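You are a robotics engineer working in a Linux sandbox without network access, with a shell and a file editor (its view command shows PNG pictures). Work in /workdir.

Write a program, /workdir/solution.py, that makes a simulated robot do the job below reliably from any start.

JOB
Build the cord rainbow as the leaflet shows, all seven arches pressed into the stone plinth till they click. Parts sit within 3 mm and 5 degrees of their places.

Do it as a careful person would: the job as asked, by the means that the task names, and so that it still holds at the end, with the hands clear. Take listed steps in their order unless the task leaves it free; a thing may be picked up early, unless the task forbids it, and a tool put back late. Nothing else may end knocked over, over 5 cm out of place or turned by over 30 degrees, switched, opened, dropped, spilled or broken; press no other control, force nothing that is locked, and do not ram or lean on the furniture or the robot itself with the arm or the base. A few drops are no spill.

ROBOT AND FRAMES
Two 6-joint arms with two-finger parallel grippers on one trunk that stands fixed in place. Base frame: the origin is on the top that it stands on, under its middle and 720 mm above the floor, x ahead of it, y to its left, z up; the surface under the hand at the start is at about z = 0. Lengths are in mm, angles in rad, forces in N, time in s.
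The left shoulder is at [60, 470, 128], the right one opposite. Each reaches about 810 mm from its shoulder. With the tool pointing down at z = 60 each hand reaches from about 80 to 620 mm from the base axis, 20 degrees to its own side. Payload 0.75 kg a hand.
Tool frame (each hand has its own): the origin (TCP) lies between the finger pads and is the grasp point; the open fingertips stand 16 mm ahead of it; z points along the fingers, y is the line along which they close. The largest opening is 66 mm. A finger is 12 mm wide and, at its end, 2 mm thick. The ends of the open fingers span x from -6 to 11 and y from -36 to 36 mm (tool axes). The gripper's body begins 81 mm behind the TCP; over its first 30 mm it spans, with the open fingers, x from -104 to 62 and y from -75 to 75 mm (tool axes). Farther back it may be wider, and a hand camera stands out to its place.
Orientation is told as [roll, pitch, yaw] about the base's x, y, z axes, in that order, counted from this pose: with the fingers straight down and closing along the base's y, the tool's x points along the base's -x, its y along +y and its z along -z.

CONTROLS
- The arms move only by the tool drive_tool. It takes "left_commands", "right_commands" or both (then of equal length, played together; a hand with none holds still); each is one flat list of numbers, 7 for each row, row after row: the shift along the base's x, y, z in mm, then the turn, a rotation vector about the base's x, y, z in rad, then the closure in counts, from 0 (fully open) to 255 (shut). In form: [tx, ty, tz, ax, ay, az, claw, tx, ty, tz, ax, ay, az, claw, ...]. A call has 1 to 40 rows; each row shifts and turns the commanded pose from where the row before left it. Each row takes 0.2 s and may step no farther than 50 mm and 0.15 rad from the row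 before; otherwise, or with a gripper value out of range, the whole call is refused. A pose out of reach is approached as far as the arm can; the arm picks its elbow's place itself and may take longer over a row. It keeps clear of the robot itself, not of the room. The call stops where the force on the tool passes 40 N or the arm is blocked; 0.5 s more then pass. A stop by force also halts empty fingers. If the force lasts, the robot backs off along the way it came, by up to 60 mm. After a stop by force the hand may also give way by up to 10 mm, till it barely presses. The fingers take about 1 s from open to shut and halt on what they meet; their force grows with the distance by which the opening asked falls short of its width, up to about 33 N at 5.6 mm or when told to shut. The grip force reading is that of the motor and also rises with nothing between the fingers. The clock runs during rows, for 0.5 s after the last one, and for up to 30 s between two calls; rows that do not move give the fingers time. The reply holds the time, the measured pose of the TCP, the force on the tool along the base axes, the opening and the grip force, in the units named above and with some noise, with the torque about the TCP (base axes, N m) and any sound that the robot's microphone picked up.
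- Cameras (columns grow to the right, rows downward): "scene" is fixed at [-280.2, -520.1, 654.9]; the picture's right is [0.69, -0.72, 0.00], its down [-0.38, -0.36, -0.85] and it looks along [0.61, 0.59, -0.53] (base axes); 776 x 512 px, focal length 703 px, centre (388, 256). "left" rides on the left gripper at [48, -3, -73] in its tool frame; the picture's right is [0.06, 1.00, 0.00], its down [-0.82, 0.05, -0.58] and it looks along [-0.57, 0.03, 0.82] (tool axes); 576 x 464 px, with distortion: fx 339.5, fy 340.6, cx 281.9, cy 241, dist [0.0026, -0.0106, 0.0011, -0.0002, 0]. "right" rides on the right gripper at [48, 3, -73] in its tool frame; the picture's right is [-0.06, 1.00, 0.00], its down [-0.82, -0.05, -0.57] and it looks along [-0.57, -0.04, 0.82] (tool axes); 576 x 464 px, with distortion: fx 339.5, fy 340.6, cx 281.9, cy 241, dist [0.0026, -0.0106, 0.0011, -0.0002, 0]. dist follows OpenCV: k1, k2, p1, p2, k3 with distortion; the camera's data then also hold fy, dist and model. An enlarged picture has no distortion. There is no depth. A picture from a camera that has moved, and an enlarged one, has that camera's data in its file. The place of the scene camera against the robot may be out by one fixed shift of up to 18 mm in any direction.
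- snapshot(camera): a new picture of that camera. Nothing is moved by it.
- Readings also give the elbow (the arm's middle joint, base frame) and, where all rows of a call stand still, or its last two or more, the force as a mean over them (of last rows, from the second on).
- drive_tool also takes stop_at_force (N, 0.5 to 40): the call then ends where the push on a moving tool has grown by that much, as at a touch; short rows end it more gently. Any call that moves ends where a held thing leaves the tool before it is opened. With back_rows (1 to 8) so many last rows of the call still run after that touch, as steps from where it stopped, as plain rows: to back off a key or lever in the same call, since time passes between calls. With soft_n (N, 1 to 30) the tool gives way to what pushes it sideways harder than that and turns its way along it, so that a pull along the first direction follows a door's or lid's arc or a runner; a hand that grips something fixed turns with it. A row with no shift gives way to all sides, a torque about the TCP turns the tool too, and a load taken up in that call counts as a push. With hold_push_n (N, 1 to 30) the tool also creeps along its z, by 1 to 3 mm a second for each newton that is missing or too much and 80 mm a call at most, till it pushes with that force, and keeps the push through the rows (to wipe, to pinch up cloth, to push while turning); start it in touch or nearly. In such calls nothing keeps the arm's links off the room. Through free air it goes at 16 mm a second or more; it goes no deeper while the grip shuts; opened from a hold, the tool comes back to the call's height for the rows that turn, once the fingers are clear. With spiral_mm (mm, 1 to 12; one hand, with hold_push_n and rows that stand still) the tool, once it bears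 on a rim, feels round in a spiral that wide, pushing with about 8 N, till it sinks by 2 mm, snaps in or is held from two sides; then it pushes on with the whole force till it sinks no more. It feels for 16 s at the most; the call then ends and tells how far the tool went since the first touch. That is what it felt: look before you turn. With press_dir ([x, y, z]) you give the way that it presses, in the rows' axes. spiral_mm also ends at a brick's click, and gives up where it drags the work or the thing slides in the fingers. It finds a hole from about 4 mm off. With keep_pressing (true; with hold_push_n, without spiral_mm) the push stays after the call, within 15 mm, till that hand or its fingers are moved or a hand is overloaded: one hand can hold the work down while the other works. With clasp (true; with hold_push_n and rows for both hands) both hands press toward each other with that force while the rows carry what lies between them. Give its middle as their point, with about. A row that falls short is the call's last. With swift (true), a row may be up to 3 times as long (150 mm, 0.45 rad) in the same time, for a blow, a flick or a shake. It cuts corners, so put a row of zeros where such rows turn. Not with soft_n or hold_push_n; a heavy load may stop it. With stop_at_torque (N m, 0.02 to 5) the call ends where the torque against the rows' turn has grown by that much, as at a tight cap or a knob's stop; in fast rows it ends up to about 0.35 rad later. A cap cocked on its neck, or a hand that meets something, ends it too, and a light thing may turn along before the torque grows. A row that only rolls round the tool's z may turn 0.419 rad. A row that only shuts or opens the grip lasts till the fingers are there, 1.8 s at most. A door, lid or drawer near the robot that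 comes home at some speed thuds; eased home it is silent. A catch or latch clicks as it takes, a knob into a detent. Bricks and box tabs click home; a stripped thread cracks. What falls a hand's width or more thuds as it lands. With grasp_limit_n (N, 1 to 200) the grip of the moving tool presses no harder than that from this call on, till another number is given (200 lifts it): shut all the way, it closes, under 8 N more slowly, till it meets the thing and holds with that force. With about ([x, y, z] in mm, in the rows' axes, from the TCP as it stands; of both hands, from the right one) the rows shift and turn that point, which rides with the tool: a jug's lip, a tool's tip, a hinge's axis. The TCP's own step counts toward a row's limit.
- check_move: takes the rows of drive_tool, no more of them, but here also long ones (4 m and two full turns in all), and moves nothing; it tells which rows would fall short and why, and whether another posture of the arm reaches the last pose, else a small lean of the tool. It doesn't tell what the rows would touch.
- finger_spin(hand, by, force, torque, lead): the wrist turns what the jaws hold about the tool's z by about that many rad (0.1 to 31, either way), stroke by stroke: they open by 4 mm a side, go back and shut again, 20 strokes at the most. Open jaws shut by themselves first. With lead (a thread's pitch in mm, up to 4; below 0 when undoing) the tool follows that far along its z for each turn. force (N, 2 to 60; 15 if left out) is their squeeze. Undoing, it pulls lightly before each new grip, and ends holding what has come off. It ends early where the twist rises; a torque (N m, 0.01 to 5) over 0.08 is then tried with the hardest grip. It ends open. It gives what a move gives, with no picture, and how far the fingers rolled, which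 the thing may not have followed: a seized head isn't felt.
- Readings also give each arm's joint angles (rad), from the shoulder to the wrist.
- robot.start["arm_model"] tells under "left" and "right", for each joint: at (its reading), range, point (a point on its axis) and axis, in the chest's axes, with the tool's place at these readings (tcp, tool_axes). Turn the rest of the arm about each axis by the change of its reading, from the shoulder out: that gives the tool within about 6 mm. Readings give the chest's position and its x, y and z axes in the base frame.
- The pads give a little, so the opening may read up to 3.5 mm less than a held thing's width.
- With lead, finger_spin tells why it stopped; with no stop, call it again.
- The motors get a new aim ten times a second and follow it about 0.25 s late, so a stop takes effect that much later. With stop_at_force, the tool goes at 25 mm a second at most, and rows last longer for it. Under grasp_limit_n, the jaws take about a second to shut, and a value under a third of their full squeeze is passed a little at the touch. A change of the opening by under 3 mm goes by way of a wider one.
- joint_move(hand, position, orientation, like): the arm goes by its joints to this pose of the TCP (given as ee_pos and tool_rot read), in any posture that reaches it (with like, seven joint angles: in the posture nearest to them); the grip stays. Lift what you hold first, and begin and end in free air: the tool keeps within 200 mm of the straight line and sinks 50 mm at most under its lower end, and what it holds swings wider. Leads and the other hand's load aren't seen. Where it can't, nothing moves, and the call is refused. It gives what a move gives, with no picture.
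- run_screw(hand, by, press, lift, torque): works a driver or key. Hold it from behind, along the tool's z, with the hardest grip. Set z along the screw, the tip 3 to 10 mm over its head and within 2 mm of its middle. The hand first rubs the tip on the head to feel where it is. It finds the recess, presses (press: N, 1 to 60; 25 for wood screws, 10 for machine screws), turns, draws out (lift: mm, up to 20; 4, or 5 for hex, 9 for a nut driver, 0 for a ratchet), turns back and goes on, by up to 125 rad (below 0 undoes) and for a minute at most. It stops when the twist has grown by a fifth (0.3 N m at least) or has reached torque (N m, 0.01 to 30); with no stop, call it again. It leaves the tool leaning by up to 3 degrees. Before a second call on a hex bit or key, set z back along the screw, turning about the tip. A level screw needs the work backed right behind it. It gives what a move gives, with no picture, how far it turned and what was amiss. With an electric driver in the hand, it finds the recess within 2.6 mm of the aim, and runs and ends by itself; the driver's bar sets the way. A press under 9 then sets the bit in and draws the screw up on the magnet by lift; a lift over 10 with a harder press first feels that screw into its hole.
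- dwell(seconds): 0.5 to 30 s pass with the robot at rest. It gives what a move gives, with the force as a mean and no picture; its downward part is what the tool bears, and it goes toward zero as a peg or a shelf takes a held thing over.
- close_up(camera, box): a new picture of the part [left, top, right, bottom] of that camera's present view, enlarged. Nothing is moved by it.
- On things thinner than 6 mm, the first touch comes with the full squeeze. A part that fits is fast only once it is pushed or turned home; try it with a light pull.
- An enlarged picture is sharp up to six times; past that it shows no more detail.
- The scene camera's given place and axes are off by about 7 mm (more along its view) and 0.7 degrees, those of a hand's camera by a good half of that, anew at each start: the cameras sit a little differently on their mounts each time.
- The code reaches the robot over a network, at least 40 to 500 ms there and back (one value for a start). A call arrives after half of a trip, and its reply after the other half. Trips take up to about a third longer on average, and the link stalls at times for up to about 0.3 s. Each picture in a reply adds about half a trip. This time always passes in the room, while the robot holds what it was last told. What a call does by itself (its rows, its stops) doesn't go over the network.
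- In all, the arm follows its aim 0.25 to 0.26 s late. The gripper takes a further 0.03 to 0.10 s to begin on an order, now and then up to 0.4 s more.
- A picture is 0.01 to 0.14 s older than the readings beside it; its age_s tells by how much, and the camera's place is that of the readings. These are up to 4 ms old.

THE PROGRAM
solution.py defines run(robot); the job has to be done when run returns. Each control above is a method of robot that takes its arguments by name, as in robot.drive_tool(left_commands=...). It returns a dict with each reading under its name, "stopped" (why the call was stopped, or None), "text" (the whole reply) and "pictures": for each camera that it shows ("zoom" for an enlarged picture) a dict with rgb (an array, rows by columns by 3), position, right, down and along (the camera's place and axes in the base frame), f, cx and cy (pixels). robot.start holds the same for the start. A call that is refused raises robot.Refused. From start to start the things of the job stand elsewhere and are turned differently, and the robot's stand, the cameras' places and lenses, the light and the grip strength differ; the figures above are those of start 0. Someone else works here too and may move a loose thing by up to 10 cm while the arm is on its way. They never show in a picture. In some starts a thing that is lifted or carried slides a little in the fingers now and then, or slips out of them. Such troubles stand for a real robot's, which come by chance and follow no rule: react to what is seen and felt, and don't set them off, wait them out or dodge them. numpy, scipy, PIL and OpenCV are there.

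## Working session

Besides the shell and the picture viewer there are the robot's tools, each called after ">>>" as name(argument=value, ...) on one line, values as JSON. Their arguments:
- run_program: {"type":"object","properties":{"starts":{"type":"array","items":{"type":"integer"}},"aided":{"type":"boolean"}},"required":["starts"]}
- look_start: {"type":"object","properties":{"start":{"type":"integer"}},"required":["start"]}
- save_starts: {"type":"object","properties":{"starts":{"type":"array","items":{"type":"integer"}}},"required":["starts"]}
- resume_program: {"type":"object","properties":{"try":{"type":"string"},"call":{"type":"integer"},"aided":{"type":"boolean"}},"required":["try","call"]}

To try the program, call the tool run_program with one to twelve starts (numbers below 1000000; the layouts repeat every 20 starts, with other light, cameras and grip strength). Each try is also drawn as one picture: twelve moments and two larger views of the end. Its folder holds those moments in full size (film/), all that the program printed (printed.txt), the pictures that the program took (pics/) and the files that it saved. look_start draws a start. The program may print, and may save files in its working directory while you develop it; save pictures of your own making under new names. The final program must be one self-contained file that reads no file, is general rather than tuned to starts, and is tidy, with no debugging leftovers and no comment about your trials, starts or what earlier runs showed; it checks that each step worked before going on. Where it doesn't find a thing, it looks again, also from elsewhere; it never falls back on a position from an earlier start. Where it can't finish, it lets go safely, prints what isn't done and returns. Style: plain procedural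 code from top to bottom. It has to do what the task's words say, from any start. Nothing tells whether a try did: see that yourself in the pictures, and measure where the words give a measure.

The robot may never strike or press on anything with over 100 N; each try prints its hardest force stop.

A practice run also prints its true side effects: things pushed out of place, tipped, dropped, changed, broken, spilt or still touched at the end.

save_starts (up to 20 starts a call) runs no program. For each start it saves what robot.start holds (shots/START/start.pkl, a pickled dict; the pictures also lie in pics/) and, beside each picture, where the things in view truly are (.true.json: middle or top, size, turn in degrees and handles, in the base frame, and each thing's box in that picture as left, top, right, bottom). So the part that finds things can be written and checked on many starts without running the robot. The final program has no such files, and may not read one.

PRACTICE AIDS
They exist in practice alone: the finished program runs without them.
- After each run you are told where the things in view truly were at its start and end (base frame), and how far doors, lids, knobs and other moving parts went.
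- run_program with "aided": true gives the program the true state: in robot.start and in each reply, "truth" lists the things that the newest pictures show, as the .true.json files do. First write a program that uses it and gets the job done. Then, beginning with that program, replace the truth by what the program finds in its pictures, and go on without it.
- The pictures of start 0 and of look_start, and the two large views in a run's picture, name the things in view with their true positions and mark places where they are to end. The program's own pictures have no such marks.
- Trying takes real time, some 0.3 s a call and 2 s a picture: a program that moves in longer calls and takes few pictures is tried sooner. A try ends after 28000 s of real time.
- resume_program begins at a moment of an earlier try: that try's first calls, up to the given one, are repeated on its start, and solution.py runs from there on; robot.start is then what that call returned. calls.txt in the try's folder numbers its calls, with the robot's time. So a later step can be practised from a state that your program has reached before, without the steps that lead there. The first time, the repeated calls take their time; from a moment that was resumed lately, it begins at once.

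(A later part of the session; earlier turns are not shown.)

```bash
cd /workdir/s; cat c_plan.py d_move.py
```

```text
# ---------------------------------------------------------------- planning

MARGIN = 22.        # kept from everything on the way
CANOPY = 165.       # no arch stands higher; an empty hand travels above it
TIP_MIDDLE = 3.     # of the pads, along the tool's x
PICK_WIDTH = 22.    # opening of the fingers between the arches of a rack
HOVER = HEIGHTS * .25 + 46  # an arch this far above its seat is clear of the one below


def travel(a, b):
    return length((a - b) * LEVERS)


def obstacles(hand, skip=None):
    other = OTHER[hand]
    arm = arm_balls(other, true_joints(other), w.width[other], held_balls(other))
    return np.vstack([standing_balls(skip), plinth_balls(), arm + (0, 0, 0, 15)])


def gap(balls, others):
    """For each stack of balls, its least distance from the others."""
    nearest = (cdist(balls[..., :3].reshape(-1, 3), others[:, :3]) - others[:, 3]).min(1)
    return (nearest.reshape(balls.shape[:-1]) - balls[..., 3]).min(-1)


def clearance(hand, q, others, floor):
    """For each posture, the room to the obstacles, to the floor and to where leaflets may lean."""
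    balls = arm_balls(hand, q, w.width[hand], held_balls(hand))
    x, _, z, radius = np.moveaxis(balls, -1, 0)
    return vector(gap(balls, others), (z - radius).min(-1) - floor,
                  (np.maximum(345 + .35 * z - x, z - 265) - radius).min(-1))


def plan_route(hand, goal):
    """Postures that lead to the goal clear of everything, by two other postures at most."""
    start, others = true_joints(hand), obstacles(hand)
    floor = RACK_TOP if w.holder == hand else CANOPY
    at_ends = clearance(hand, np.array([start, goal]), others, floor) - 2
    known = {}

    def free(i, j):
        if (i, j) not in known:
            q = np.linspace(nodes[i], nodes[j], int(travel(nodes[i], nodes[j]) / 15) + 2)
            from_start, from_goal = (at + travel(q, end)[:, None] * (.15, .3, 0)
                                     for at, end in zip(at_ends, (start, goal)))
            need = np.minimum(np.minimum(from_start, from_goal), MARGIN)
            known[i, j] = all((clearance(hand, q[part], others, floor) >= need[part]).all()
                              for part in (np.s_[len(q) // 2 % 4::4], np.s_[:]))
        return known[i, j]

    nodes = np.array([start, goal])
    if free(0, 1):
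        return [goal]
    for spread in (50, 110):
        share = np.clip(w.random.uniform(-.4, 1.4, (400, 1)), 0, 1)
        vias = start + share * (goal - start) + spread * (w.random.normal(size=(400, 6)) - (0, 1, 0, 0, 0, 0)) / LEVERS
        vias = vias[room_in_joints(vias) > 0]
        vias = vias[(clearance(hand, vias, others, floor) >= np.minimum(MARGIN, (MARGIN, MARGIN, at_ends[:, 2].min()))).all(1)]
        nodes, known = np.vstack([start, goal, vias[:120]]), {}
        far = travel(nodes[:, None], nodes)
        cost = far[0][:, None] + far + far[1] + 40 * (far > 0)
        checked = 0
        for i, j in zip(*np.unravel_index(np.argsort(cost, axis=None), cost.shape)):
            if min(i, j) > 1 and free(0, i) and free(j, 1):
                checked += 1
                if i == j or free(i, j):
                    return [nodes[i], goal] if i == j else [nodes[i], nodes[j], goal]
                if checked > 150:
                    break
    raise Trouble(f'no free way for the {hand} hand')


def plan_view(hand, points, distances, slopes, unlike=(), across=None, extra=None, roll=.5):
    """A posture from which the hand's camera sees the points, from another side than the places
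    `unlike` and not along the direction `across`. extra are balls that will be in the way."""
    n, centre, uniform = 6000, (points.min(0) + points.max(0)) / 2, w.random.uniform
    upside_down = np.array([[0, -1, 0, 0], [-1, 0, 0, 0], [0, 0, -1, 0], [0, 0, 0, 1.]])
    cameras = (shift(*centre) @ turn('z', uniform(-np.pi, np.pi, n)) @ turn('y', np.pi / 2 - uniform(*slopes, n))
               @ shift(z=uniform(*distances, n)) @ upside_down @ turn('z', w.random.normal(0, roll, n))
               @ turn('x', uniform(-.4, .2, n)))
    tools = cameras @ inverse(w.mount[hand])
    q, tips = joints(hand, tools), tools[:, :3, 3]
    good = (room_in_joints(q) > .1) & (tips[:, 0] > 70) & (tips[:, 2] > CANOPY + 35) & (abs(tips[:, 1]) < 520)
    q, cameras = q[good], cameras[good]
    eyes = cameras[:, :3, 3]
    framed = in_picture(w.lens[hand], place(inverse(cameras), points), 15)
    cost = .25 * travel(q, true_joints(hand)) + 1000 * (1 - framed.mean(1))
    for eye in unlike:
        angle = np.arccos(np.clip(unit(eyes - centre) @ unit(eye - centre), -1, 1))
        cost += 600 * np.maximum(1 - angle / .8, 0)
    if across is not None:
        cost += 1500 * np.maximum(abs(unit((eyes - centre)[:, :2]) @ across[:2]) - .75, 0)
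    extra = np.zeros((0, 4)) if extra is None else extra
    others, best = np.vstack([obstacles(hand), extra]), (np.inf, None)
    covers = np.vstack([others[others[:, 2] > CANOPY - 60][:, :4], standing_balls(w.k)])
    for i in np.argsort(cost)[:400]:
        if cost[i] > best[0]:
            break
        if (clearance(hand, q[i], others, CANOPY) > MARGIN + 8).all():
            own = balls_at(links(hand, q[i])[2], gripper_balls(66)) + (0, 0, 0, 2)
            total = cost[i] + 700 * hidden(eyes[i], points, np.vstack([covers, own])).mean()
            best = min(best, (total, i), key=lambda pair: pair[0])
    if best[1] is None:
        raise Trouble(f'no place to look from for the {hand} hand')
    return q[best[1]]


def clear_of(hand, T, direction, least):
    """The nearest pose beyond `least` in that direction where the hand has room, as far as it reaches."""
    poses = pose(np.eye(3), np.outer(least + np.arange(0, 130, 10), direction)) @ T
    q = joints(hand, poses)
    reached = max(1, int(np.cumprod(room_in_joints(q) > -.1).sum()))
    room = clearance(hand, q[:reached], obstacles(hand, w.k), 0)[:, 0]
    return poses[np.argmax(np.minimum(room, MARGIN) - .2 * np.arange(reached))]


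def way_out(hand, k):
    """The direction in which the held arch comes clear of what it stands in or lies among."""
    if arch_pose()[2, 2] > .97:
        return arch_pose()[:3, 2]
    bearing, slope = grid(np.arange(12) * np.pi / 6, (.15, .5, .9, 1.25, np.pi / 2))
    ways = vector(np.cos(slope) * np.cos(bearing), np.cos(slope) * np.sin(bearing), np.sin(slope))
    moves = pose(np.eye(3), ways[:, None] * np.arange(8, 100, 8)[:, None])
    balls = balls_at(moves @ tool_pose(hand), np.vstack([held_balls(hand), gripper_balls(12)]))
    room = np.minimum(gap(balls, standing_balls(k)), over_ground(balls))
    return ways[np.argmax(np.minimum(room, 6).sum(1) + 3 * np.minimum(room, -2).sum(1) + 5 * slope)]


# ---------------------------------------------------------------- grips: poses of the tool in an arch's frame

def strain(hand, poses):
    """How awkward each pose of the tool is for the arm; infinite where it does not reach."""
    q = joints(hand, poses)
    room = room_in_joints(q)
    return np.where(room > -.1, 150 * np.maximum(.3 - room, 0) + 1.5 * abs(q[..., 5]), np.inf)


def seating_strain(hand, k, grips):
    """For the arch turned either way round, and each grip: how awkward it is to seat."""
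    seats = seat_pose(k) @ turn('z', np.array([[0], [np.pi]])) @ grips
    return np.maximum(strain(hand, seats), strain(hand, shift(z=HOVER[k]) @ seats))


def crown_grips(hand, k):
    """The grips by which this hand can seat arch k, and their costs."""
    pitch, roll, flip, depth = grid(np.radians(np.arange(-30, 31, 6)), np.radians(np.arange(-30, 31, 5)),
                                    (0, np.pi), (7.5, 5.5))
    grips = turn('y', pitch) @ turn('x', roll) @ DOWN @ turn('z', flip) @ shift(-TIP_MIDDLE, 0, depth - FINGERTIP)
    costs = 100 * pitch ** 2 + 150 * roll ** 2 + 4 * (7.5 - depth) + seating_strain(hand, k, grips).min(0)
    if k:
        below = balls_at(shift(z=HEIGHTS[k - 1] - HEIGHTS[k]), arch_balls(k - 1))
        costs += 12 * np.maximum(1.5 - gap(balls_at(grips, gripper_balls(2 * CORD - 1)), below), 0)
    return grips[np.isfinite(costs)], costs[np.isfinite(costs)]


def side_grips(k):
    """Grips across the cord, and their costs: the best leave the crown free for the other hand."""
    arc, around, pitch, flip, depth = grid(np.linspace(-1, 1, 16), np.radians(np.arange(-180, 180, 15)),
                                           np.radians([-40, -20, 0, 20, 40]), (0, np.pi), (4.5, 7.))
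    points, directions = arch_line(k, 1, FERRULE + 4)
    index = np.int32((arc + 1) / 2 * (len(points) - 1))
    on_line = pose(np.eye(3), points[index]) @ turn('y', np.arctan2(-directions[index, 2], directions[index, 0]))
    grips = (on_line @ turn('x', around) @ turn('y', pitch) @ DOWN @ turn('z', flip)
             @ shift(-TIP_MIDDLE, 0, depth - FINGERTIP))
    good = abs(grips[:, 1, 2]) > .6
    in_the_way = (length(points[index]) < 28 + .2 * RADII[k]) | (grips[:, 2, 2] < -.45)
    costs = 60 * pitch ** 2 + 2 * (7 - depth) + 12 * abs(abs(arc) - .6) + 60 * in_the_way
    return grips[good], costs[good]


def plan_grasp(k, arch, grips_of):
    """Of the grips and costs of each hand, the best for the arch where it is: cost, hand and grip."""
    around = np.vstack([standing_balls(k), balls_at(arch, arch_balls(k)) - (0, 0, 0, 3)])
    best = np.inf, None, None
    for hand, (grips, costs) in grips_of.items():
        tools = arch @ grips
        costs = costs + 60 * np.maximum(tools[:, 2, 2] + .85, 0) + np.maximum.reduce(
            [strain(hand, T) for T in (tools, tools @ shift(z=-45), shift(z=35) @ tools)])
        good = np.flatnonzero(np.isfinite(costs) & (tools[:, 2, 2] < -.35))
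        good = good[np.argsort(costs[good])]
        for some in np.split(good, range(100, len(good), 100)):
            if not len(some) or costs[some[0]] > best[0]:
                break
            balls = arm_balls(hand, joints(hand, tools[some]), PICK_WIDTH)
            room, ground = gap(balls, around), over_ground(balls)
            total = costs[some] + 1.5 * np.maximum(7 - room, 0) ** 2 + 4 * np.maximum(2.5 - ground, 0) ** 2
            total[(room < -3) | (ground < -1)] = np.inf
            if total.min() < best[0]:
                best = total.min(), hand, grips[some[total.argmin()]]
    return best


def plan_hand_over(grips, costs):
    """A posture in which the holder offers its arch, and one of these grips for the other hand."""
    giver, taker, n = w.holder, OTHER[w.holder], 30000
    if not len(grips):
        return None
    held = inverse(w.arch @ nudge(w.x[ARCH]))
    apart = gap(balls_at(grips, gripper_balls(PICK_WIDTH)), balls_at(held, gripper_balls(PICK_WIDTH)))
    costs = costs + .3 * np.maximum(14 - apart, 0) ** 2 + np.where(apart < 3, np.inf, 0)
    chosen = w.random.choice(np.argsort(costs)[:30], n)
    rotations = Rotation.from_quat(w.random.normal(size=(n, 4))).as_matrix()
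    arches = pose(rotations, w.random.uniform((170, -130, 230), (340, 170, 380), (n, 3)))
    giving, taking = arches @ held, arches @ grips[chosen]
    costs = costs[chosen] + 20 * (giving[:, 2, 2] + taking[:, 2, 2]) + sum(
        strain(hand, T @ shift(z=back)) for hand, T in ((giver, giving), (taker, taking)) for back in (0, -50))
    things = np.vstack([standing_balls(), plinth_balls()])
    for i in np.argsort(costs)[:min(np.isfinite(costs).sum(), 300)]:
        q, other = joints(giver, giving[i]), joints(taker, taking[i])
        arms = arm_balls(giver, q, PICK_WIDTH), arm_balls(taker, other, PICK_WIDTH)
        if (gap(arms[0][-11:], arms[1]) > MARGIN and gap(arms[1][-11:], arms[0]) > MARGIN
                and (clearance(giver, q, things, RACK_TOP) > MARGIN).all()
                and (clearance(taker, other, things, CANOPY - 20) > MARGIN).all()):
            return q, grips[chosen[i]]
    return None


# ---------------------------------------------------------------- moving

def read_pose(reply, hand):
    return pose(Rotation.from_euler('xyz', reply[hand + '_tool_rot']).as_matrix(), reply[hand + '_ee_pos']) @ DOWN


def note(reply):
    for hand in HANDS:
        w.q[hand], w.width[hand] = joints(hand, read_pose(reply, hand)), reply[hand + '_width']


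def holds(hand):
    return 8 < w.width[hand] < 16


def drive(hand, aims, still=1):
    """Commands these joint angles, one in each row."""
    aims = np.vstack([w.aim[hand], *(np.clip(aim, *JOINT_STOPS) for aim in aims)])
    rows, poses = [], links(hand, aims)[2]
    for a, b in zip(poses, poses[1:]):
        step = difference(a, b)
        parts = int(max(length(step[:3]) / 48, length(step[3:]) / .145)) + 1
        rows += [np.r_[step / parts, w.claw[hand]]] * parts
    rows += [np.r_[np.zeros(6), w.claw[hand]]] * still
    w.aim[hand] = aims[-1]
    for first in range(0, len(rows), 40):
        reply = ask('drive_tool', **{hand + '_commands': np.ravel(rows[first:first + 40]).tolist()})
        note(reply)
        if reply['stopped']:
            w.aim[hand] = w.q[hand]
        if w.holder and not holds(w.holder):
            w.lost, w.holder = arch_pose()[:2, 3], None
            raise Trouble(f'the {NAMES[w.k]} arch slipped out')
        if reply['stopped']:
            raise Trouble(f'the {hand} hand was {reply["stopped"]}')


def follow(hand, path, learn=False):
    """Moves through these readings. Friction holds each joint till its command is some way ahead,
    so that play is added; short free moves teach how wide it is."""
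    (low, high), at, aim, aims = w.play[hand], w.q[hand], w.aim[hand], []
    way = np.zeros(6)
    for q in path:
        moves = abs(q - at) * LEVERS > .35
        way = np.where(moves, np.sign(q - at), way)
        aim, at = np.where(moves, q + np.where(way > 0, high, low), aim), np.where(moves, q, at)
        aims.append(aim)
    drive(hand, aims)
    if learn:
        lag, usual = aim - w.q[hand], PLAY[1] - PLAY[0]
        low, high = low + .6 * (way < 0) * (lag - low), high + .6 * (way > 0) * (lag - high)
        width = np.clip(high - low, .5 * usual, 1.3 * usual)
        w.play[hand] = np.array([np.where(way > 0, high - width, low), np.where(way > 0, high, low + width)])


def eased(rows):
    t = np.linspace(0, 1, int(np.ceil(rows)) + 1)[1:]
    return t - np.sin(2 * np.pi * t) / (4 * np.pi)


def go(hand, goal):
    """Travels to the true joint angles `goal`, round whatever is in the way."""
    at, path, speed = true_joints(hand), [], 25 if w.holder == hand else 35
    for q in plan_route(hand, goal):
        poses = links(hand, np.linspace(at, q, 8))[2]
        steps = np.array([difference(a, b) for a, b in zip(poses, poses[1:])])
        rows = 1 + np.maximum(length(steps[:, :3]) / speed, length(steps[:, 3:]) / .1).sum()
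        path += [readings_for(hand, T) for T in links(hand, at + np.outer(eased(rows), q - at))[2]]
        at = q
    follow(hand, path)
    loosen(ARM[hand], [.0005] * 6 + [0] * 15)


def straight(hand, T, speed=8., learn=True):
    """Moves the tool along a line, by about `speed` mm in a row."""
    start = tool_pose(hand)
    step = difference(start, T)
    if room_in_joints(joints(hand, T)) < -.2:
        raise Trouble(f'the {hand} hand does not reach there')
    path = []
    for t in eased(max(length(step[:3]) / speed, length(step[3:]) * 150 / speed, 2)):
        part = nudge(t * step)
        path.append(readings_for(hand, pose(part[:3, :3] @ start[:3, :3], start[:3, 3] + part[:3, 3])))
    follow(hand, path, learn)


def settle(hand, T, tolerance, tries=5):
    """Corrects till the fingertips are within the tolerance of where the pose T has them."""
    for _ in range(tries):
        step = difference(tool_pose(hand), T)
        if max(length(step[:3]), 60 * length(step[3:])) < tolerance:
            break
        straight(hand, T)


def open_to(hand, width):
    claw = int(np.clip(255 - 3.82 * width, 0, 255))
    if claw != w.claw[hand]:
        rows = 2 + abs(claw - w.claw[hand]) // 50
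        w.claw[hand] = claw
        drive(hand, [], rows)


def park(hand):
    goal = joints(hand, shift(250, .92 * w.shoulder[hand][1], 330) @ DOWN)
    if travel(goal, true_joints(hand)) > 60:
        go(hand, goal)


def look_from(hand, points, *view, **options):
    open_to(hand, 66)
    go(hand, plan_view(hand, points, *view, **options))
```

```bash
cd /workdir/s; cat e_task.py
```

```text
# ---------------------------------------------------------------- finding the things

TABLE_SPOTS = [(260, 300), (280, -190), (300, 430), (280, -60), (180, 210), (280, -300), (380, 250),
               (380, -150), (380, 50), (180, 50)]


def patch(x, y, z=PLINTH_TOP, half=110):
    return vector(*grid((x - half, x, x + half), (y - half, y, y + half)), z)


def plinth_points():
    return place(plinth_pose(), vector(*grid(np.linspace(-125, 125, 7), (-36, 0, 36)), 0))


def holes_in(picture):
    eye = camera_pose(picture)[:3, 3]
    distance = 1.2 * eye[2] if w.plinth is None else length(eye - plinth_pose()[:3, 3])
    return find_holes(picture, 2 * HOLE * picture['f'] / distance)


def spot_plinth(picture):
    """Looks for the plinth anywhere in the picture: by its holes, or by the arches in it."""
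    before = w.plinth, w.x.copy(), w.cov.copy()
    if w.seated:
        k, holes = w.seated - 1, None
        T, share = search_standing([picture], k, PLINTH_TOP)
        if share[0] < .5:
            return False
        w.plinth = T @ shift(z=-HEIGHTS[k])
        forget(PLINTH, 3 * STANDING)
    else:
        holes = holes_in(picture)
        if holes is None:
            return False
        along, middle = np.polyfit(holes[0], on_level(picture, holes[1], PLINTH_TOP), 1)
        w.plinth = shift(*middle) @ turn('z', np.arctan2(along[1], along[0]))
        forget(PLINTH, 25 * STANDING)
    if before[0] is not None and w.plinth[:3, 0] @ before[0][:3, 0] < 0:
        w.plinth = w.plinth @ turn('z', np.pi)
    if track(picture, plinth_parts(), holes):
        w.plinth, w.x, w.cov = before
        return False
    return True


def plinth_parts():
    return ['plinth', w.seated - 1] if w.seated else ['plinth']


def find_plinth(hands):
    spots = [(270, 90), (280, -40), (290, 230), (400, 30), (180, 100), (300, -180), (300, 350)]
    if w.plinth is not None:
        spots = [plinth_pose()[:2, 3]] * 2 + spots
    eyes = []
    for x, y in spots:
        for hand in sorted(hands, key=lambda hand: abs(y - w.shoulder[hand][1])):
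            try:
                look_from(hand, patch(x, y), (340, 450), (.7, 1.4), unlike=eyes[-1:])
            except Trouble:
                continue
            picture = take(hand)
            eyes.append(camera_pose(picture)[:3, 3])
            if spot_plinth(picture):
                return
    raise Trouble('the plinth is not to be found')


def calibrate(hand):
    """Learns the errors of an arm and its camera from views of the plinth and of its own fingers."""
    park(OTHER[hand])
    eyes, pictures = [], []
    for _ in range(9):
        look_from(hand, plinth_points(), (270, 420), (.55, 1.4), unlike=eyes[-3:], roll=.9)
        picture = take(hand)
        eyes.append(camera_pose(picture)[:3, 3])
        if not track(picture, ['plinth'], holes_in(picture)) or spot_plinth(picture):
            pictures.append(picture)
        else:
            find_plinth([hand])
        if len(pictures) >= 4:
            fingers = dict(pictures[-1], rgb=np.mean([p['rgb'] for p in pictures], 0))  # all else is blurred
            if not track(fingers, ['fingers']):
                w.balance[hand] = STONE / np.median(np.vstack([stone_colours(p) for p in pictures]), 0)
                return pictures
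    raise Trouble(f'the {hand} camera could not be calibrated')


def spot_arches(pictures, wanted, enough):
    """Notes those of the wanted arches that the pictures show upright in a rack; returns the rest."""
    missing = []
    for k in wanted:
        T, shares = search_standing(pictures, k, RACK_TOP)
        if shares.max() > .7 and shares[shares > .3].sum() > enough:
            w.loose[k], w.slots[k] = T, T @ shift(z=-HEIGHTS[k])
        else:
            missing.append(k)
    return missing


def look_at_table(x, y, pictures):
    """A picture of that spot, from another side than the last ones."""
    eyes = [camera_pose(picture)[:3, 3] for picture in pictures[-3:]]
    hands = sorted(HANDS, key=lambda hand: abs(y - w.shoulder[hand][1]))
    hand = hands[len(pictures) // 2 % 2] if abs(y) < 150 else hands[0]
    park(OTHER[hand])
    look_from(hand, patch(x, y, 40), (300, 430), (.75, 1.4), unlike=eyes)
    return take(hand)


def find_arches(wanted, pictures):
    """Finds these arches in their racks."""
    wanted = spot_arches(pictures, wanted, 1.4)
    for x, y in 2 * TABLE_SPOTS:
        if wanted:
            pictures = pictures[-9:] + [look_at_table(x, y, pictures)]
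            wanted = spot_arches(pictures, wanted, 1.4)
    if wanted:
        raise Trouble('not to be found: ' + ', '.join(NAMES[k] for k in wanted))


def search_table(k):
    """Finds arch k in any pose, beginning where it was lost, and notes what else has been moved."""
    spots = sorted(TABLE_SPOTS, key=lambda spot: length(spot - w.lost))
    for x, y in [w.lost, w.lost] + spots:
        pictures = []
        for _ in range(4):
            pictures.append(look_at_table(x, y, pictures))
        spot_arches(pictures, range(k + 1, 7), 1.4)
        w.arch, shares = search_anyhow(pictures, k)
        if np.sort(shares)[-3:].mean() > .55:
            forget(ARCH, [3, 3, 3] + [4 / HEIGHTS[k]] * 3)
            if sum(not track(picture, ['arch']) for picture in pictures) >= 2:
                w.loose[k] = arch_pose()
                return
    raise Trouble(f'the {NAMES[k]} arch is not to be found')


# ---------------------------------------------------------------- taking an arch

def arch_points(k, T):
    return place(T, arch_line(k, HEIGHTS[k] / 7)[0])


def lose(k, what):
    w.lost = w.loose.pop(k)[:2, 3]
    raise Trouble(f'the {NAMES[k]} arch {what}')


def measure_arch(picture):
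    """Measures the arch being worked on, also if it is somewhat off. Returns whether that worked."""
    if not track(picture, ['arch']):
        return True
    if not w.holder:
        return False
    spread = np.array([8, 1, 5, .15, .25, .04])
    T, share = best_match([picture], w.k, np.repeat(arch_pose()[None], 25, 0), spread)
    if share[0] < .4:
        return False
    w.arch = inverse(tool_pose(w.holder)) @ T
    forget(ARCH, [3, 1.5, 3, .08, .05, .03])
    return not track(picture, ['arch'])


def choose_grasp(k, hands):
    """By the crown if that has room, else by a side."""
    for grips_of in ({hand: crown_grips(hand, k) for hand in hands}, dict.fromkeys(hands, side_grips(k))):
        cost, hand, grip = plan_grasp(k, w.loose[k], grips_of)
        if np.isfinite(cost):
            return hand, grip
    raise Trouble(f'no hand can take the {NAMES[k]} arch as it lies')


def grasp(hand, grip):
    """Closes the hand on the arch, measuring it on the way. Returns whether the hand holds it."""
    open_to(hand, PICK_WIDTH)
    above = clear_of(hand, arch_pose() @ grip, -(arch_pose() @ grip)[:3, 2], 40)
    go(hand, joints(hand, above))
    settle(hand, above, 2.5, 3)
    for back, tolerance in ((18, 1.5), (0, 1.2)):
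        if track(take(hand), ['arch']):
            break
        settle(hand, arch_pose() @ grip @ shift(z=-back), tolerance)
    else:
        open_to(hand, 0)
        if holds(hand):
            return True
        open_to(hand, PICK_WIDTH)
    straight(hand, above)
    return False


def take_hold(hand, k):
    """From now on the arch rides with this hand, its cord midway between the fingers."""
    held = inverse(tool_pose(hand)) @ arch_pose()
    line = place(held, arch_line(k, 1)[0])
    held[1, 3] -= line[length(line - (TIP_MIDDLE, 0, FINGERTIP - 6)).argmin(), 1]
    w.holder, w.arch = hand, held @ turn('z', np.pi * seating_strain(hand, k, inverse(held)).argmin())
    forget(ARCH, [1.5, 1, 1.5, .04, .03, .02])


def back_off(hand):
    straight(hand, clear_of(hand, tool_pose(hand), -tool_pose(hand)[:3, 2], 35), learn=False)


def pick(k):
    """Takes arch k from wherever it is and lifts it clear."""
    if k not in w.loose:
        search_table(k)
    hand = choose_grasp(k, HANDS)[0]
    upright = abs(w.loose[k][2, 2]) > .97
    park(OTHER[hand])
    look_from(hand, arch_points(k, w.loose[k]), (220, 340), (.7, 1.2), across=w.loose[k][:3, 0] * upright)
    w.arch = w.loose[k]
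    forget(ARCH, [3, 3, .5, .01, .005, .06] if upright else [2, 2, 2, .03, .03, .03])
    if track(take(hand), ['arch']):
        lose(k, 'is not where it was')
    w.loose[k] = arch_pose()
    if not grasp(*choose_grasp(k, [hand])):
        lose(k, 'was missed')
    take_hold(hand, k)
    del w.loose[k]
    way = way_out(hand, k)
    straight(hand, shift(*(PIN + 5) * way) @ tool_pose(hand), 4, learn=False)
    straight(hand, clear_of(hand, tool_pose(hand), way, 12))
    if not upright:
        straight(hand, clear_of(hand, tool_pose(hand), (0, 0, 1), 40))


def fit_to_seat(k):
    """Whether the hand has the arch by its crown, in a way that lets it be seated."""
    grip = inverse(w.arch @ nudge(w.x[ARCH]))
    return length(grip[:3, 3]) < 25 and grip[2, 2] < -.6 and np.isfinite(seating_strain(w.holder, k, grip)[0, 0])


def hand_over(k):
    """The other hand takes the arch: by its crown if that hand reaches the seat, else by a side."""
    giver, taker = w.holder, OTHER[w.holder]
    plan = plan_hand_over(*crown_grips(taker, k)) or plan_hand_over(*side_grips(k))
    if not plan:
        raise Trouble(f'the {NAMES[k]} arch cannot be handed over')
    posture, grip = plan
    park(taker)
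    go(giver, posture)
    loosen(ARCH, [1, 1, 1, .04, .04, .04])
    eyes = []
    while len(eyes) < 2:
        look_from(taker, arch_points(k, arch_pose()), (200, 340), (-.2, 1.3), unlike=eyes)
        eyes.append(tool_pose(taker)[:3, 3])
        if not measure_arch(take(taker)):
            raise Trouble(f'the held {NAMES[k]} arch could not be measured')
    if not grasp(taker, grip):
        raise Trouble(f'the {taker} hand missed the {NAMES[k]} arch')
    take_hold(taker, k)
    open_to(giver, PICK_WIDTH)
    straight(giver, tool_pose(giver) @ shift(z=-50), learn=False)
    park(giver)


# ---------------------------------------------------------------- seating an arch

def over_seat(k, height):
    """The tool's pose that has the held arch this high above its seat."""
    return shift(z=height) @ seat_pose(k) @ inverse(w.arch @ nudge(w.x[ARCH]))


def pins_off(k):
    """How far the worse pin is beside its hole, and the heights of both over the plinth."""
    tips = place(inverse(plinth_pose()) @ arch_pose(), pin_tips(k))
    return length((tips - pin_tips(k))[:, :2]).max(), tips[:, 2]


def watch(hand, k, unlike=()):
    """Sends the free hand to where it sees the plinth and the arch over it."""
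    points = [plinth_points()[::2]] + [arch_points(k, shift(z=z) @ seat_pose(k)) for z in (PIN, HOVER[k])]
    coming = [arm_balls(hand, joints(hand, over_seat(k, z)), 12) for z in (0, HOVER[k])]
    look_from(OTHER[hand], np.vstack(points), (300, 480), (.4, .9), unlike, plinth_pose()[:3, 0], np.vstack(coming))


def check_plinth(hand):
    picture = take(hand)
    if track(picture, plinth_parts()) and not spot_plinth(picture):
        find_plinth([hand])


def check_held(hand, k):
    """Measures the held arch against the plinth. Returns whether both were as they were thought to be."""
    loosen(ARCH, [.3] * 3 + [.004] * 3)
    picture = take(OTHER[hand], np.vstack([plinth_points(), arch_points(k, arch_pose())]))
    if not track(picture, plinth_parts() + ['arch']):
        return True
    if track(picture, plinth_parts()):
        check_plinth(OTHER[hand])
    else:
        measure_arch(picture)
    return False


def measure_held(hand, k):
    """Measures the held arch from two sides, and from the hand that holds it."""
    agreeing = 0
    for _ in range(6):
        agreeing = agreeing + 1 if check_held(hand, k) else 0
        if agreeing == 2:
            track(take(hand), ['arch'])
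            return
        watch(hand, k, [tool_pose(OTHER[hand])[:3, 3]])
    raise Trouble(f'the held {NAMES[k]} arch could not be measured')


def lower_pins(hand, k):
    """Steers the pins into their holes from just above. Returns whether both went in."""
    for number in range(10):
        off, heights = pins_off(k)
        if heights.min() < 3.5 and off < .6 + .06 * number:
            break
        straight(hand, over_seat(k, PIN + max(heights.mean() - 3, min(heights.mean(), 2))), 2)
    for depth in (3, 6):
        straight(hand, over_seat(k, PIN - depth), 1.5, learn=False)
    off, heights = pins_off(k)
    return off < 2.5 and heights.max() < -2.5


def press(hand, seated, depths):
    """Pushes the tool down past the pose `seated`, harder each time, till the arch clicks."""
    for depth in depths:
        straight(hand, shift(z=-depth) @ seated, 3, learn=False)
        if w.clicked:
            break


def insert(hand, k):
    watch(hand, k)
    check_plinth(OTHER[hand])
    go(hand, joints(hand, over_seat(k, HOVER[k])))
    measure_held(hand, k)
    for _ in range(5):
        settle(hand, over_seat(k, max(pins_off(k)[1].mean(), 8) + PIN), 2, 3)
        straight(hand, over_seat(k, PIN + 8))
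        if check_held(hand, k):
            w.clicked = False
            if lower_pins(hand, k):
                press(hand, over_seat(k, 0), (3, 7))
                return
            straight(hand, shift(z=10) @ tool_pose(hand), 3)
        measure_held(hand, k)
    raise Trouble(f'the pins of the {NAMES[k]} arch did not go in')


def let_go(hand):
    """Opens while still pressing, since the slightest pull undoes the catch."""
    w.arch, w.holder = arch_pose(), None
    forget(ARCH, [.5, .5, 3, .02, .02, .01])
    open_to(hand, PICK_WIDTH)
    back_off(hand)


def height_over_seat(hand, k):
    """How far the higher leg of arch k stands over its seat; infinite if it isn't seen in its holes."""
    points, eyes = np.vstack([plinth_points(), arch_points(k, seat_pose(k))]), []
    for _ in range(3):
        w.arch = seat_pose(k)
        forget(ARCH, [.3, .3, 4, .008, .03, .005])
        if not track(take(hand, points), ['plinth', 'arch']):
            return pins_off(k)[1].max() + PIN
        eyes.append(tool_pose(hand)[:3, 3])
        look_from(hand, points, (280, 450), (.4, .9), eyes, plinth_pose()[:3, 0])
        check_plinth(hand)
    return np.inf


def press_home(hand, k):
    """Presses an arch that stands in its holes from above, with the fingertips a little apart."""
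    grip = plan_grasp(k, seat_pose(k), {hand: crown_grips(hand, k)})[2]
    if grip is None:
        raise Trouble(f'the {hand} hand does not reach the seat')
    touch = seat_pose(k) @ grip @ shift(z=place(inverse(grip), np.zeros((1, 3)))[0, 2] - FINGERTIP - CORD + .5)
    open_to(hand, 5)
    go(hand, joints(hand, shift(z=40) @ touch))
    for height, tolerance in ((20, 1.5), (9, 1.2), (4, 1)):
        settle(hand, shift(z=height) @ touch, tolerance)
    w.clicked = False
    press(hand, touch, (4, 9, 13))
    straight(hand, shift(z=40) @ touch, learn=False)


def check_seated(hand, k):
    """Makes sure of the arch just let go: it has clicked or borne a firm press, and it stands low."""
    w.seated = k + 1
    height = height_over_seat(OTHER[hand], k)
    for _ in range(2):
        if height < PIN - 1 and (height > 1.3 or not w.clicked):
            press_home(hand, k)
            height = height_over_seat(OTHER[hand], k)
    if height > 2:
        w.seated, w.lost = k, seat_pose(k)[:2, 3]
        raise Trouble(f'the {NAMES[k]} arch is not in its seat')


def build(k):
    """Seats arch k. After a trouble it goes on from whatever state that has left."""
    w.k = k
    for _ in range(10):
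        try:
            if not w.holder:
                pick(k)
            for _ in range(3):
                if not fit_to_seat(k):
                    hand_over(k)
            hand = w.holder
            insert(hand, k)
            let_go(hand)
            check_seated(hand, k)
            return
        except Trouble as trouble:
            print(f'Going on after a trouble: {trouble}.')
            if w.seated > k:
                return
    raise Trouble(f'the {NAMES[k]} arch could not be seated')


# ---------------------------------------------------------------- the job

def put_back(hand, k):
    """Lowers a held arch onto the rack that it came from and lets it go there."""
    upright = w.slots[k] @ shift(z=HEIGHTS[k]) @ turn('z', np.array([0, np.pi]))
    tools = upright @ inverse(w.arch @ nudge(w.x[ARCH]))
    tool = tools[strain(hand, tools).argmin()]
    go(hand, joints(hand, clear_of(hand, tool, (0, 0, 1), 35)))
    settle(hand, shift(z=PIN + 4) @ tool, 1)
    straight(hand, shift(z=PIN - 8) @ tool, 2, learn=False)
    let_go(hand)


def set_up(robot):
    start = robot.start
    w.robot, w.lens, w.random = robot, start['pictures'], np.random.default_rng(1)
    w.shoulder = {hand: np.add(start['arm_model'][hand]['point'][1], start['chest position']) for hand in HANDS}
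    w.mount = {hand: inverse(read_pose(start, hand)) @ stated_pose(w.lens[hand]) for hand in HANDS}
    w.q, w.width, w.clicked = {}, {}, False
    note(start)
    w.aim, w.play, w.claw = dict(w.q), dict.fromkeys(HANDS, PLAY), dict.fromkeys(HANDS, 0)
    w.balance = dict.fromkeys(HANDS, np.ones(3))
    w.x, w.cov = np.zeros(60), np.diag(np.square(2 * ARM_DOUBT + [1] * 18))
    w.plinth, w.arch, w.holder, w.k, w.seated = None, np.eye(4), None, 0, 0
    w.loose, w.slots, w.lost = {}, {}, None


def run(robot):
    set_up(robot)
    try:
        park('right')
        find_plinth(HANDS)
        w.plinth = plinth_pose()
        forget(slice(0, 48), np.r_[ARM_DOUBT, ARM_DOUBT, 25 * STANDING])  # one glimpse is not to be built on
        find_arches(range(7), calibrate('left') + calibrate('right'))
        for k in range(7):
            build(k)
    except Trouble as trouble:
        print(f'Not done: {trouble}. Not seated: {", ".join(NAMES[w.seated:])}.')
    for hand in HANDS:
        try:
            if w.holder == hand:
                put_back(hand, w.k)
            park(hand)
        except Trouble as trouble:
            print(f'The {hand} hand stays where it is: {trouble}.')
```

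```bash
cd /workdir/s; cat z_debug.py
```

```text
# ================================================================ DEBUG (practice only)
import pickle, traceback, time as _time
np.set_printoptions(precision=1, suppress=True, linewidth=220)
_D = SimpleNamespace(t=0., n=0, truth={}, log=None, saved=0, lag=[], drops=0, faked=0)
_MODE = '@MODE@'
def _p(*a):
    print(f'{_D.t:6.1f} #{_D.n}', *a, file=_D.log, flush=True)
_print = print
def print(*a, **k):
    if k: return _print(*a, **k)
    _print(f'{_D.t:.0f}s', str(a[0]).replace('Going on after a trouble', 'T')[:130], *a[1:]); _p('PRINT', *a)
class _Robot:
    def __init__(s, r): s.r, s.start = r, r.start
    def __getattr__(s, name):
        f = getattr(s.r, name)
        def g(**k):
            r = f(**k); _D.n += 1; _D.t = r.get('time', _D.t)
            for l in r['text'].splitlines():
                if l.startswith('heard') or 'short' in l or 'left the' in l: _p('TEXT', l[:200])
            if r.get('stopped'): _p('STOPPED', r['stopped'], {h: (r[h + '_ee_pos'], r[h + '_ft_force']) for h in HANDS})
            if 'left_ft_force' in r: _D.last = r
            for t in r.get('truth', []):
                if not any(s in t['name'] for s in ('arch', 'plinth', 'leaflet')): continue
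                key = t['name'] + (str(t['size'][0]) if 'rack' in t['name'] else '')
                now = np.r_[t['centre'], t.get('yaw', 0), t.get('tilt', 0)]
                old = _D.truth.get(key)
                mine = t['name'].startswith(NAMES[w.k]) if hasattr(w, 'k') else False
                if old is None and 'leaflet' in key: _p('TRUTH', key, now)
                if old is not None and abs(old - now).max() > 1.5 and not (mine and (w.holder or w.seated > w.k)) and 'leaflet' not in key: _p('TRUTH CHANGE', key, old, '->', now)
                if old is None or abs(old - now).max() > 1.5 or mine: _D.truth[key] = now
            return r
        return g
def _overlay(pic, name):
    marks, x, sur = w.last_fit; im = np.ascontiguousarray(pic['rgb'][..., ::-1]).astype(np.uint8)
    for k in marks:
        T = nudge(x[SHAKE]) @ inverse(camera_pose(pic, x)) @ k.part.pose(x)
        for p in project(pic, place(T, k.part.points)): cv2.circle(im, (int(p[0] + .5), int(p[1] + .5)), 1, (0, 0, 0), -1)
        for p, d in zip(project(pic, place(T, k.points)), misses(pic, k, x[None])[0]):
            cv2.circle(im, (int(p[0] + .5), int(p[1] + .5)), 1, (255, 255, 255) if abs(d) < .2 + 2 * k.part.noise + .7 * k.pixel else (255, 0, 255), -1)
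    cv2.imwrite(name, im)
def _state():
    return pickle.dumps({k: v for k, v in vars(w).items() if k not in ('robot', 'last_fit', 'lens')})
def _slim(p): return {k: v for k, v in p.items() if k != 'maps'}
_track = track
def track(picture, names, holes=None):
    st = _state(); before = w.x.copy()
    tips0 = place(inverse(plinth_pose()) @ arch_pose(), pin_tips(w.k))
    bad = _track(picture, names, holes)
    marks, x, sur = w.last_fit
    s = ' '.join(f"{k.part.name}:{k.close}/{len(k.points)}/{k.free}" for k in marks) + f' sur{sur:.0f}'
    if 'arch' in names:
        tips = place(inverse(plinth_pose()) @ arch_pose(), pin_tips(w.k))
        s += f' dtips {(tips - tips0).ravel()}'
        if w.holder: s += f' held {(w.arch @ nudge(w.x[ARCH]))[:3, 3]} {np.degrees(w.x[ARCH][3:])}'
    _p('track', picture['camera'][0], 'holes' if holes else '', 'BAD ' + str(bad) if bad else 'ok', s)
    if bad and _D.saved < 14:
        _D.saved += 1; _overlay(picture, f'bad_{_D.n}_{_D.saved}.png')
        pickle.dump((st, _slim(picture), names, holes), open(f'bad_{_D.n}_{_D.saved}.pkl', 'wb'))
    return bad
_search = search_anyhow
def search_anyhow(pictures, k):
    pickle.dump((_state(), [_slim(p) for p in pictures], k, _D.truth.get(NAMES[k] + ' cord arch')), open(f'lying_{_D.n}.pkl', 'wb'))
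    T, sh = _search(pictures, k)
    _p('search_anyhow', np.round(sh * 100), None if T is None else f'{place(T, vector([0], 0, -(HEIGHTS[k] + PIN - CORD) / 2))[0]} tilt {np.degrees(np.arccos(T[2, 2])):.0f}', 'truth', _D.truth.get(NAMES[k] + ' cord arch'))
    return T, sh
_follow = follow
def follow(hand, path, *a, **k):
    q0, aim0 = w.q[hand].copy(), w.aim[hand].copy()
    _follow(hand, path, *a, **k)
    _D.lag.append((hand, q0, aim0, np.array(path), w.aim[hand].copy(), w.q[hand].copy(), a, k, w.holder == hand, w.k, _D.last[hand + '_ft_force'], _D.last[hand + '_wrist_torque'], _D.n))
_straight = straight
def straight(hand, T, speed=8., learn=True):
    d0 = difference(tool_pose(hand), T)
    _straight(hand, T, speed, learn)
    d = difference(T, tool_pose(hand))
    s = ''
    if w.holder == hand:
        tips = place(inverse(plinth_pose()) @ arch_pose(), pin_tips(w.k)); tips = tips[np.argsort(tips[:, 0])]
        if abs(tips[:, 1]).max() < 20: s = f'pins {(tips - pin_tips(w.k) * [1, 1, 0]).ravel()}'
    _p('straight', hand[0], f'{length(d0[:3]):.1f} err', d[:3], f'{np.degrees(length(d[3:])):.1f}deg', s, 'F', _D.last[hand + '_ft_force'], 'w', w.width[hand])
_go = go
def go(hand, goal):
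    if 'drop' in _MODE and w.holder == hand and _D.drops < 2 and w.k in _D.drop_at:
        _D.drop_at.remove(w.k); _D.drops += 1
        q = true_joints(hand); route = plan_route(hand, goal); share = _D.rng.uniform(0, 1.0)
        _go(hand, q + share * (route[0] - q) if len(route) == 1 else route[0])
        _p('FORCED DROP', w.k, arch_pose()[:3, 3]); w.claw[hand] = 100; drive(hand, [], 5)
    _go(hand, goal); T = tool_pose(hand); d = difference(links(hand, goal)[2], T)
    _p('go', hand[0], T[:3, 3], 'err', d[:3], f'{np.degrees(length(d[3:])):.1f}deg', 'w', w.width[hand])
_open_to = open_to
def open_to(hand, width):
    T = tool_pose(hand); c = w.claw[hand]; _open_to(hand, width)
    if c != w.claw[hand]: _p('open', hand[0], width, '->', w.width[hand], _D.last[hand + '_gripper_force'], 'shifted', (inverse(T) @ tool_pose(hand))[:3, 3])
def _wrap(name, show=lambda r, *a: ''):
    f = globals()[name]
    def g(*a, **k):
        _p('>', name, *[x for x in a if isinstance(x, (str, int))])
        r = f(*a, **k); s = show(r, *a)
        if s: _p('<', name, s)
        return r
    globals()[name] = g
_K = np.r_[[1000] * 9, [1] * 9, [1000] * 3]
_wrap('calibrate', lambda r, h: f'{w.x[ARM[h]] * _K} plinth {plinth_pose()[:3, 3]} balance {w.balance[h] * 100}')
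_wrap('plan_grasp', lambda r, *a: f'{r[0]:.1f} {r[1]} ' + ('' if r[2] is None else f'at {r[2][:3, 3]} z {r[2][:3, 2] * 100}'))
_wrap('plan_hand_over', lambda r, *a: r and f'{r[0]} at {r[1][:3, 3]} z {r[1][:3, 2] * 100}')
_wrap('spot_arches', lambda r, *a: f'missing {r} ' + str({k: np.round(T[:2, 3]).astype(int).tolist() for k, T in w.loose.items()}))
for _n in ('spot_plinth', 'lower_pins', 'check_held', 'height_over_seat', 'grasp', 'way_out'): _wrap(_n, lambda r, *a: str(r))
for _n in ('build', 'pick', 'insert', 'press', 'press_home', 'find_plinth', 'find_arches', 'let_go', 'hand_over', 'search_table', 'put_back'): _wrap(_n)
_run = run
def run(robot):
    _D.log = open('log.txt', 'w'); t = _time.process_time()
    _D.rng = np.random.default_rng(int(robot.start['pictures']['scene']['rgb'].sum())); _D.drop_at = list(_D.rng.permutation(7)[:2])
    r = _Robot(robot); r.Refused = robot.Refused
    try: _run(r)
    except Exception: _print(traceback.format_exc()[-900:])
    _print(f'END t={_D.t:.0f} calls={_D.n} cpu={_time.process_time() - t:.0f} seated={w.seated}')
    pickle.dump(_D.lag, open('lag.pkl', 'wb'))
    _D.log.close()
```

>>> run_program(starts=[40,41,42,50], aided=true)

```text
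start 40: the program ran to its end; ended at 808 s after 390 calls; force stops 0; side effects: none; picture: runs/014_start40/film.png
truly, at the start (base frame, mm): stone plinth middle [223.0, -3.0, 17.0], turned -168.0 degrees; purple cord arch middle [242.0, 185.0, 43.0], turned 20.0 degrees; blue cord arch middle [327.0, -243.0, 50.0], turned 39.0 degrees; teal cord arch middle [257.0, 143.0, 57.0], turned 20.0 degrees; green cord arch middle [300.0, -209.0, 64.0], turned 39.0 degrees; yellow cord arch middle [212.0, 267.0, 71.0], turned 20.0 degrees; orange cord arch middle [272.0, -175.0, 78.0], turned 39.0 degrees; red cord arch middle [227.0, 226.0, 85.0], turned 20.0 degrees; small fringe tier middle [360.0, -450.0, 18.0], turned -159.0 degrees; arch rack middle [300.0, -209.0, 11.0], turned -51.0 degrees; spacer bead middle [270.0, -515.0, 8.0], turned 90.0 degrees; tree leaflet middle [579.0, -490.0, 133.0], turned -90.0 degrees; large fringe tier middle [390.0, -580.0, 22.0], turned 127.0 degrees; spacer bead middle [205.0, -560.0, 8.0], turned 90.0 degrees; spacer bead middle [270.0, -600.0, 8.0], turned 90.0 degrees; arch rack middle [235.0, 205.0, 11.0], turned -70.0 degrees
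truly, at the end (base frame, mm): stone plinth middle [223.0, -3.0, 17.0], turned -168.0 degrees; purple cord arch middle [223.0, -3.0, 55.0], turned 12.0 degrees; blue cord arch middle [223.0, -3.0, 62.0], turned 12.0 degrees; teal cord arch middle [223.0, -3.0, 69.0], turned 12.0 degrees; green cord arch middle [223.0, -3.0, 76.0], turned 12.0 degrees; yellow cord arch middle [223.0, -3.0, 83.0], turned 12.0 degrees; orange cord arch middle [223.0, -3.0, 90.0], turned -168.0 degrees; red cord arch middle [223.0, -3.0, 97.0], turned 12.0 degrees; spacer bead middle [210.0, -480.0, 8.0], turned 90.0 degrees; spacer bead middle [270.0, -515.0, 8.0], turned 90.0 degrees; small fringe tier middle [360.0, -450.0, 18.0], turned -159.0 degrees; spacer bead middle [205.0, -560.0, 8.0], turned 90.0 degrees; spacer bead middle [270.0, -600.0, 8.0], turned 90.0 degrees; large fringe tier middle [390.0, -580.0, 22.0], turned 127.0 degrees; arch rack middle [233.0, 208.0, 11.0], turned -69.0 degrees; arch rack middle [300.0, -209.0, 11.0], turned -51.0 degrees
383s T: the yellow arch slipped out.
541s T: the orange arch slipped out.
706s T: the red arch is not where it was.
END t=808 calls=390 cpu=41 seated=7

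start 41: the program ran to its end; ended at 948 s after 496 calls; force stops 0; side effects: none; picture: runs/014_start41/film.png
truly, at the start (base frame, mm): stone plinth middle [225.0, 35.0, 17.0], turned 9.0 degrees; purple cord arch middle [269.0, 312.0, 43.0], turned 23.0 degrees; blue cord arch middle [317.0, -254.0, 50.0], turned 16.0 degrees; teal cord arch middle [286.0, 271.0, 57.0], turned 23.0 degrees; green cord arch middle [305.0, -212.0, 64.0], turned 16.0 degrees; yellow cord arch middle [234.0, 393.0, 71.0], turned 23.0 degrees; orange cord arch middle [292.0, -169.0, 78.0], turned 16.0 degrees; red cord arch middle [251.0, 352.0, 85.0], turned 23.0 degrees; arch rack middle [305.0, -212.0, 11.0], turned -74.0 degrees; small fringe tier middle [360.0, -450.0, 18.0], turned -159.0 degrees; arch rack middle [260.0, 332.0, 11.0], turned -67.0 degrees; spacer bead middle [270.0, -515.0, 8.0], turned 90.0 degrees; tree leaflet middle [579.0, -490.0, 133.0], turned -90.0 degrees; large fringe tier middle [390.0, -580.0, 22.0], turned 127.0 degrees; rainbow leaflet middle [557.0, 44.0, 133.0], turned -89.0 degrees
truly, at the end (base frame, mm): stone plinth middle [226.0, 35.0, 17.0], turned 9.0 degrees; purple cord arch middle [226.0, 35.0, 55.0], turned 9.0 degrees; blue cord arch middle [226.0, 35.0, 62.0], turned 9.0 degrees; teal cord arch middle [226.0, 35.0, 69.0], turned -172.0 degrees; green cord arch middle [226.0, 35.0, 76.0], turned 9.0 degrees; yellow cord arch middle [226.0, 35.0, 83.0], turned 9.0 degrees; orange cord arch middle [226.0, 35.0, 90.0], turned 9.0 degrees; red cord arch middle [226.0, 35.0, 97.0], turned 9.0 degrees; spacer bead middle [210.0, -480.0, 8.0], turned 90.0 degrees; arch rack middle [260.0, 332.0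, 11.0], turned -67.0 degrees; spacer bead middle [270.0, -515.0, 8.0], turned 90.0 degrees; small fringe tier middle [360.0, -450.0, 18.0], turned -159.0 degrees; spacer bead middle [205.0, -560.0, 8.0], turned 90.0 degrees; spacer bead middle [270.0, -600.0, 8.0], turned 90.0 degrees; large fringe tier middle [390.0, -580.0, 22.0], turned 127.0 degrees; arch rack middle [304.0, -212.0, 11.0], turned -74.0 degrees
117s T: the purple arch slipped out.
149s T: the purple arch is not where it was.
172s T: the purple arch is not where it was.
200s T: the purple arch is not where it was.
386s T: the blue arch slipped out.
522s T: the teal arch slipped out.
END t=948 calls=496 cpu=47 seated=7

start 42: the program ran to its end; ended at 1338 s after 620 calls; force stops 0; side effects: none; picture: runs/014_start42/film.png
truly, at the start (base frame, mm): stone plinth middle [226.0, 30.0, 17.0], turned -36.0 degrees; purple cord arch middle [268.0, 270.0, 43.0], turned 23.0 degrees; blue cord arch middle [305.0, -325.0, 50.0], turned -29.0 degrees; teal cord arch middle [285.0, 229.0, 57.0], turned 23.0 degrees; green cord arch middle [326.0, -286.0, 64.0], turned -29.0 degrees; yellow cord arch middle [233.0, 350.0, 71.0], turned 23.0 degrees; orange cord arch middle [347.0, -248.0, 78.0], turned -29.0 degrees; red cord arch middle [250.0, 310.0, 85.0], turned 23.0 degrees; arch rack middle [259.0, 290.0, 11.0], turned -67.0 degrees; arch rack middle [326.0, -286.0, 11.0], turned -119.0 degrees; small fringe tier middle [410.0, -500.0, 18.0], turned -159.0 degrees; spacer bead middle [320.0, -565.0, 8.0], turned 90.0 degrees; tree leaflet middle [629.0, -540.0, 133.0], turned -90.0 degrees; large fringe tier middle [440.0, -630.0, 22.0], turned 127.0 degrees; spacer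 bead middle [320.0, -650.0, 8.0], turned 90.0 degrees
truly, at the end (base frame, mm): stone plinth middle [226.0, 30.0, 17.0], turned -36.0 degrees; purple cord arch middle [226.0, 30.0, 55.0], turned -37.0 degrees; blue cord arch middle [226.0, 30.0, 62.0], turned 144.0 degrees; teal cord arch middle [226.0, 30.0, 69.0], turned -36.0 degrees; green cord arch middle [226.0, 30.0, 76.0], turned 144.0 degrees; yellow cord arch middle [209.0, 16.0, 84.0], turned 154.0 degrees; orange cord arch middle [226.0, 30.0, 90.0], turned 144.0 degrees; red cord arch middle [226.0, 30.0, 97.0], turned -37.0 degrees; arch rack middle [258.0, 291.0, 11.0], turned -67.0 degrees; spacer bead middle [260.0, -530.0, 8.0], turned 90.0 degrees; spacer bead middle [320.0, -565.0, 8.0], turned 90.0 degrees; small fringe tier middle [410.0, -500.0, 18.0], turned -159.0 degrees; spacer bead middle [255.0, -610.0, 8.0], turned 90.0 degrees; arch rack middle [336.0, -254.0, 11.0], turned -112.0 degrees; spacer bead middle [320.0, -650.0, 8.0], turned 90.0 degrees; large fringe tier middle [440.0, -630.0, 22.0], turned 127.0 degrees
373s T: the green arch slipped out.
432s T: the held green arch could not be measured.
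444s T: the held green arch could not be measured.
520s T: the left hand does not reach there.
582s T: the green arch slipped out.
786s T: the yellow arch slipped out.
855s T: the held yellow arch could not be measured.
866s T: the held yellow arch could not be measured.
880s T: the held yellow arch could not be measured.
908s T: the held yellow arch could not be measured.
933s T: the held yellow arch could not be measured.
951s T: the held yellow arch could not be measured.
980s T: the right hand does not reach there.
1143s T: the plinth is not to be found.
1156s T: the orange arch is not where it was.
1261s T: the red arch is not where it was.
END t=1338 calls=620 cpu=69 seated=7

start 50: the program ran to its end; ended at 677 s after 377 calls; force stops 0; side effects: rainbow orange is still touched; picture: runs/014_start50/film.png
truly, at the start (base frame, mm): stone plinth middle [328.0, 199.0, 17.0], turned 8.0 degrees; purple cord arch middle [368.0, 462.0, 43.0], turned -18.0 degrees; blue cord arch middle [247.0, -102.0, 50.0], turned -12.0 degrees; teal cord arch middle [354.0, 420.0, 57.0], turned -18.0 degrees; green cord arch middle [257.0, -59.0, 64.0], turned -12.0 degrees; yellow cord arch middle [396.0, 546.0, 71.0], turned -18.0 degrees; orange cord arch middle [266.0, -16.0, 78.0], turned -12.0 degrees; red cord arch middle [382.0, 504.0, 85.0], turned -18.0 degrees; arch rack middle [257.0, -59.0, 11.0], turned -102.0 degrees; rainbow leaflet middle [634.0, 200.0, 133.0], turned -90.0 degrees; small fringe tier middle [410.0, -300.0, 18.0], turned -159.0 degrees; spacer bead middle [260.0, -330.0, 8.0], turned 90.0 degrees; arch rack middle [375.0, 483.0, 11.0], turned -108.0 degrees; spacer bead middle [320.0, -365.0, 8.0], turned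 90.0 degrees; spacer bead middle [255.0, -410.0, 8.0], turned 90.0 degrees
truly, at the end (base frame, mm): stone plinth middle [328.0, 199.0, 17.0], turned 8.0 degrees; purple cord arch middle [328.0, 199.0, 55.0], turned 7.0 degrees; blue cord arch middle [328.0, 199.0, 62.0], turned -172.0 degrees; teal cord arch middle [328.0, 199.0, 69.0], turned 8.0 degrees; green cord arch middle [328.0, 199.0, 76.0], turned 8.0 degrees; yellow cord arch middle [328.0, 199.0, 83.0], turned 8.0 degrees; orange cord arch middle [268.0, -5.0, 109.0], turned -19.0 degrees; red cord arch middle [383.0, 503.0, 85.0], turned -18.0 degrees; arch rack middle [274.0, -61.0, 13.0], turned -108.0 degrees; small fringe tier middle [410.0, -300.0, 18.0], turned -159.0 degrees; spacer bead middle [260.0, -330.0, 8.0], turned 90.0 degrees; rainbow leaflet middle [634.0, 200.0, 133.0], turned -90.0 degrees; spacer bead middle [320.0, -365.0, 8.0], turned 90.0 degrees; spacer bead middle [255.0, -410.0, 8.0], turned 90.0 degrees; tree leaflet middle [629.0, -340.0, 133.0], turned -90.0 degrees; large fringe tier middle [440.0, -430.0, 22.0], turned 127.0 degrees
190s T: the blue arch slipped out.
451s T: the green arch slipped out.
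615s T: the orange arch is not where it was.
677s T: the plinth is not to be found.
677s T: no free way for the right hand.
677s T: no free way for the right hand.
677s T: no free way for the right hand.
677s T: no free way for the right hand.
677s T: no free way for the right hand.
677s T: no free way for the right hand.
677s T: no free way for the right hand.
677s T: no free way for the right hand.
677s Not done: the orange arch could not be seated. Not seated: orange, red.
677s The left hand stays where it is: no free way for the left hand.
677s The right hand stays where it is: no free way for the right hand.
END t=677 calls=377 cpu=51 seated=5
```

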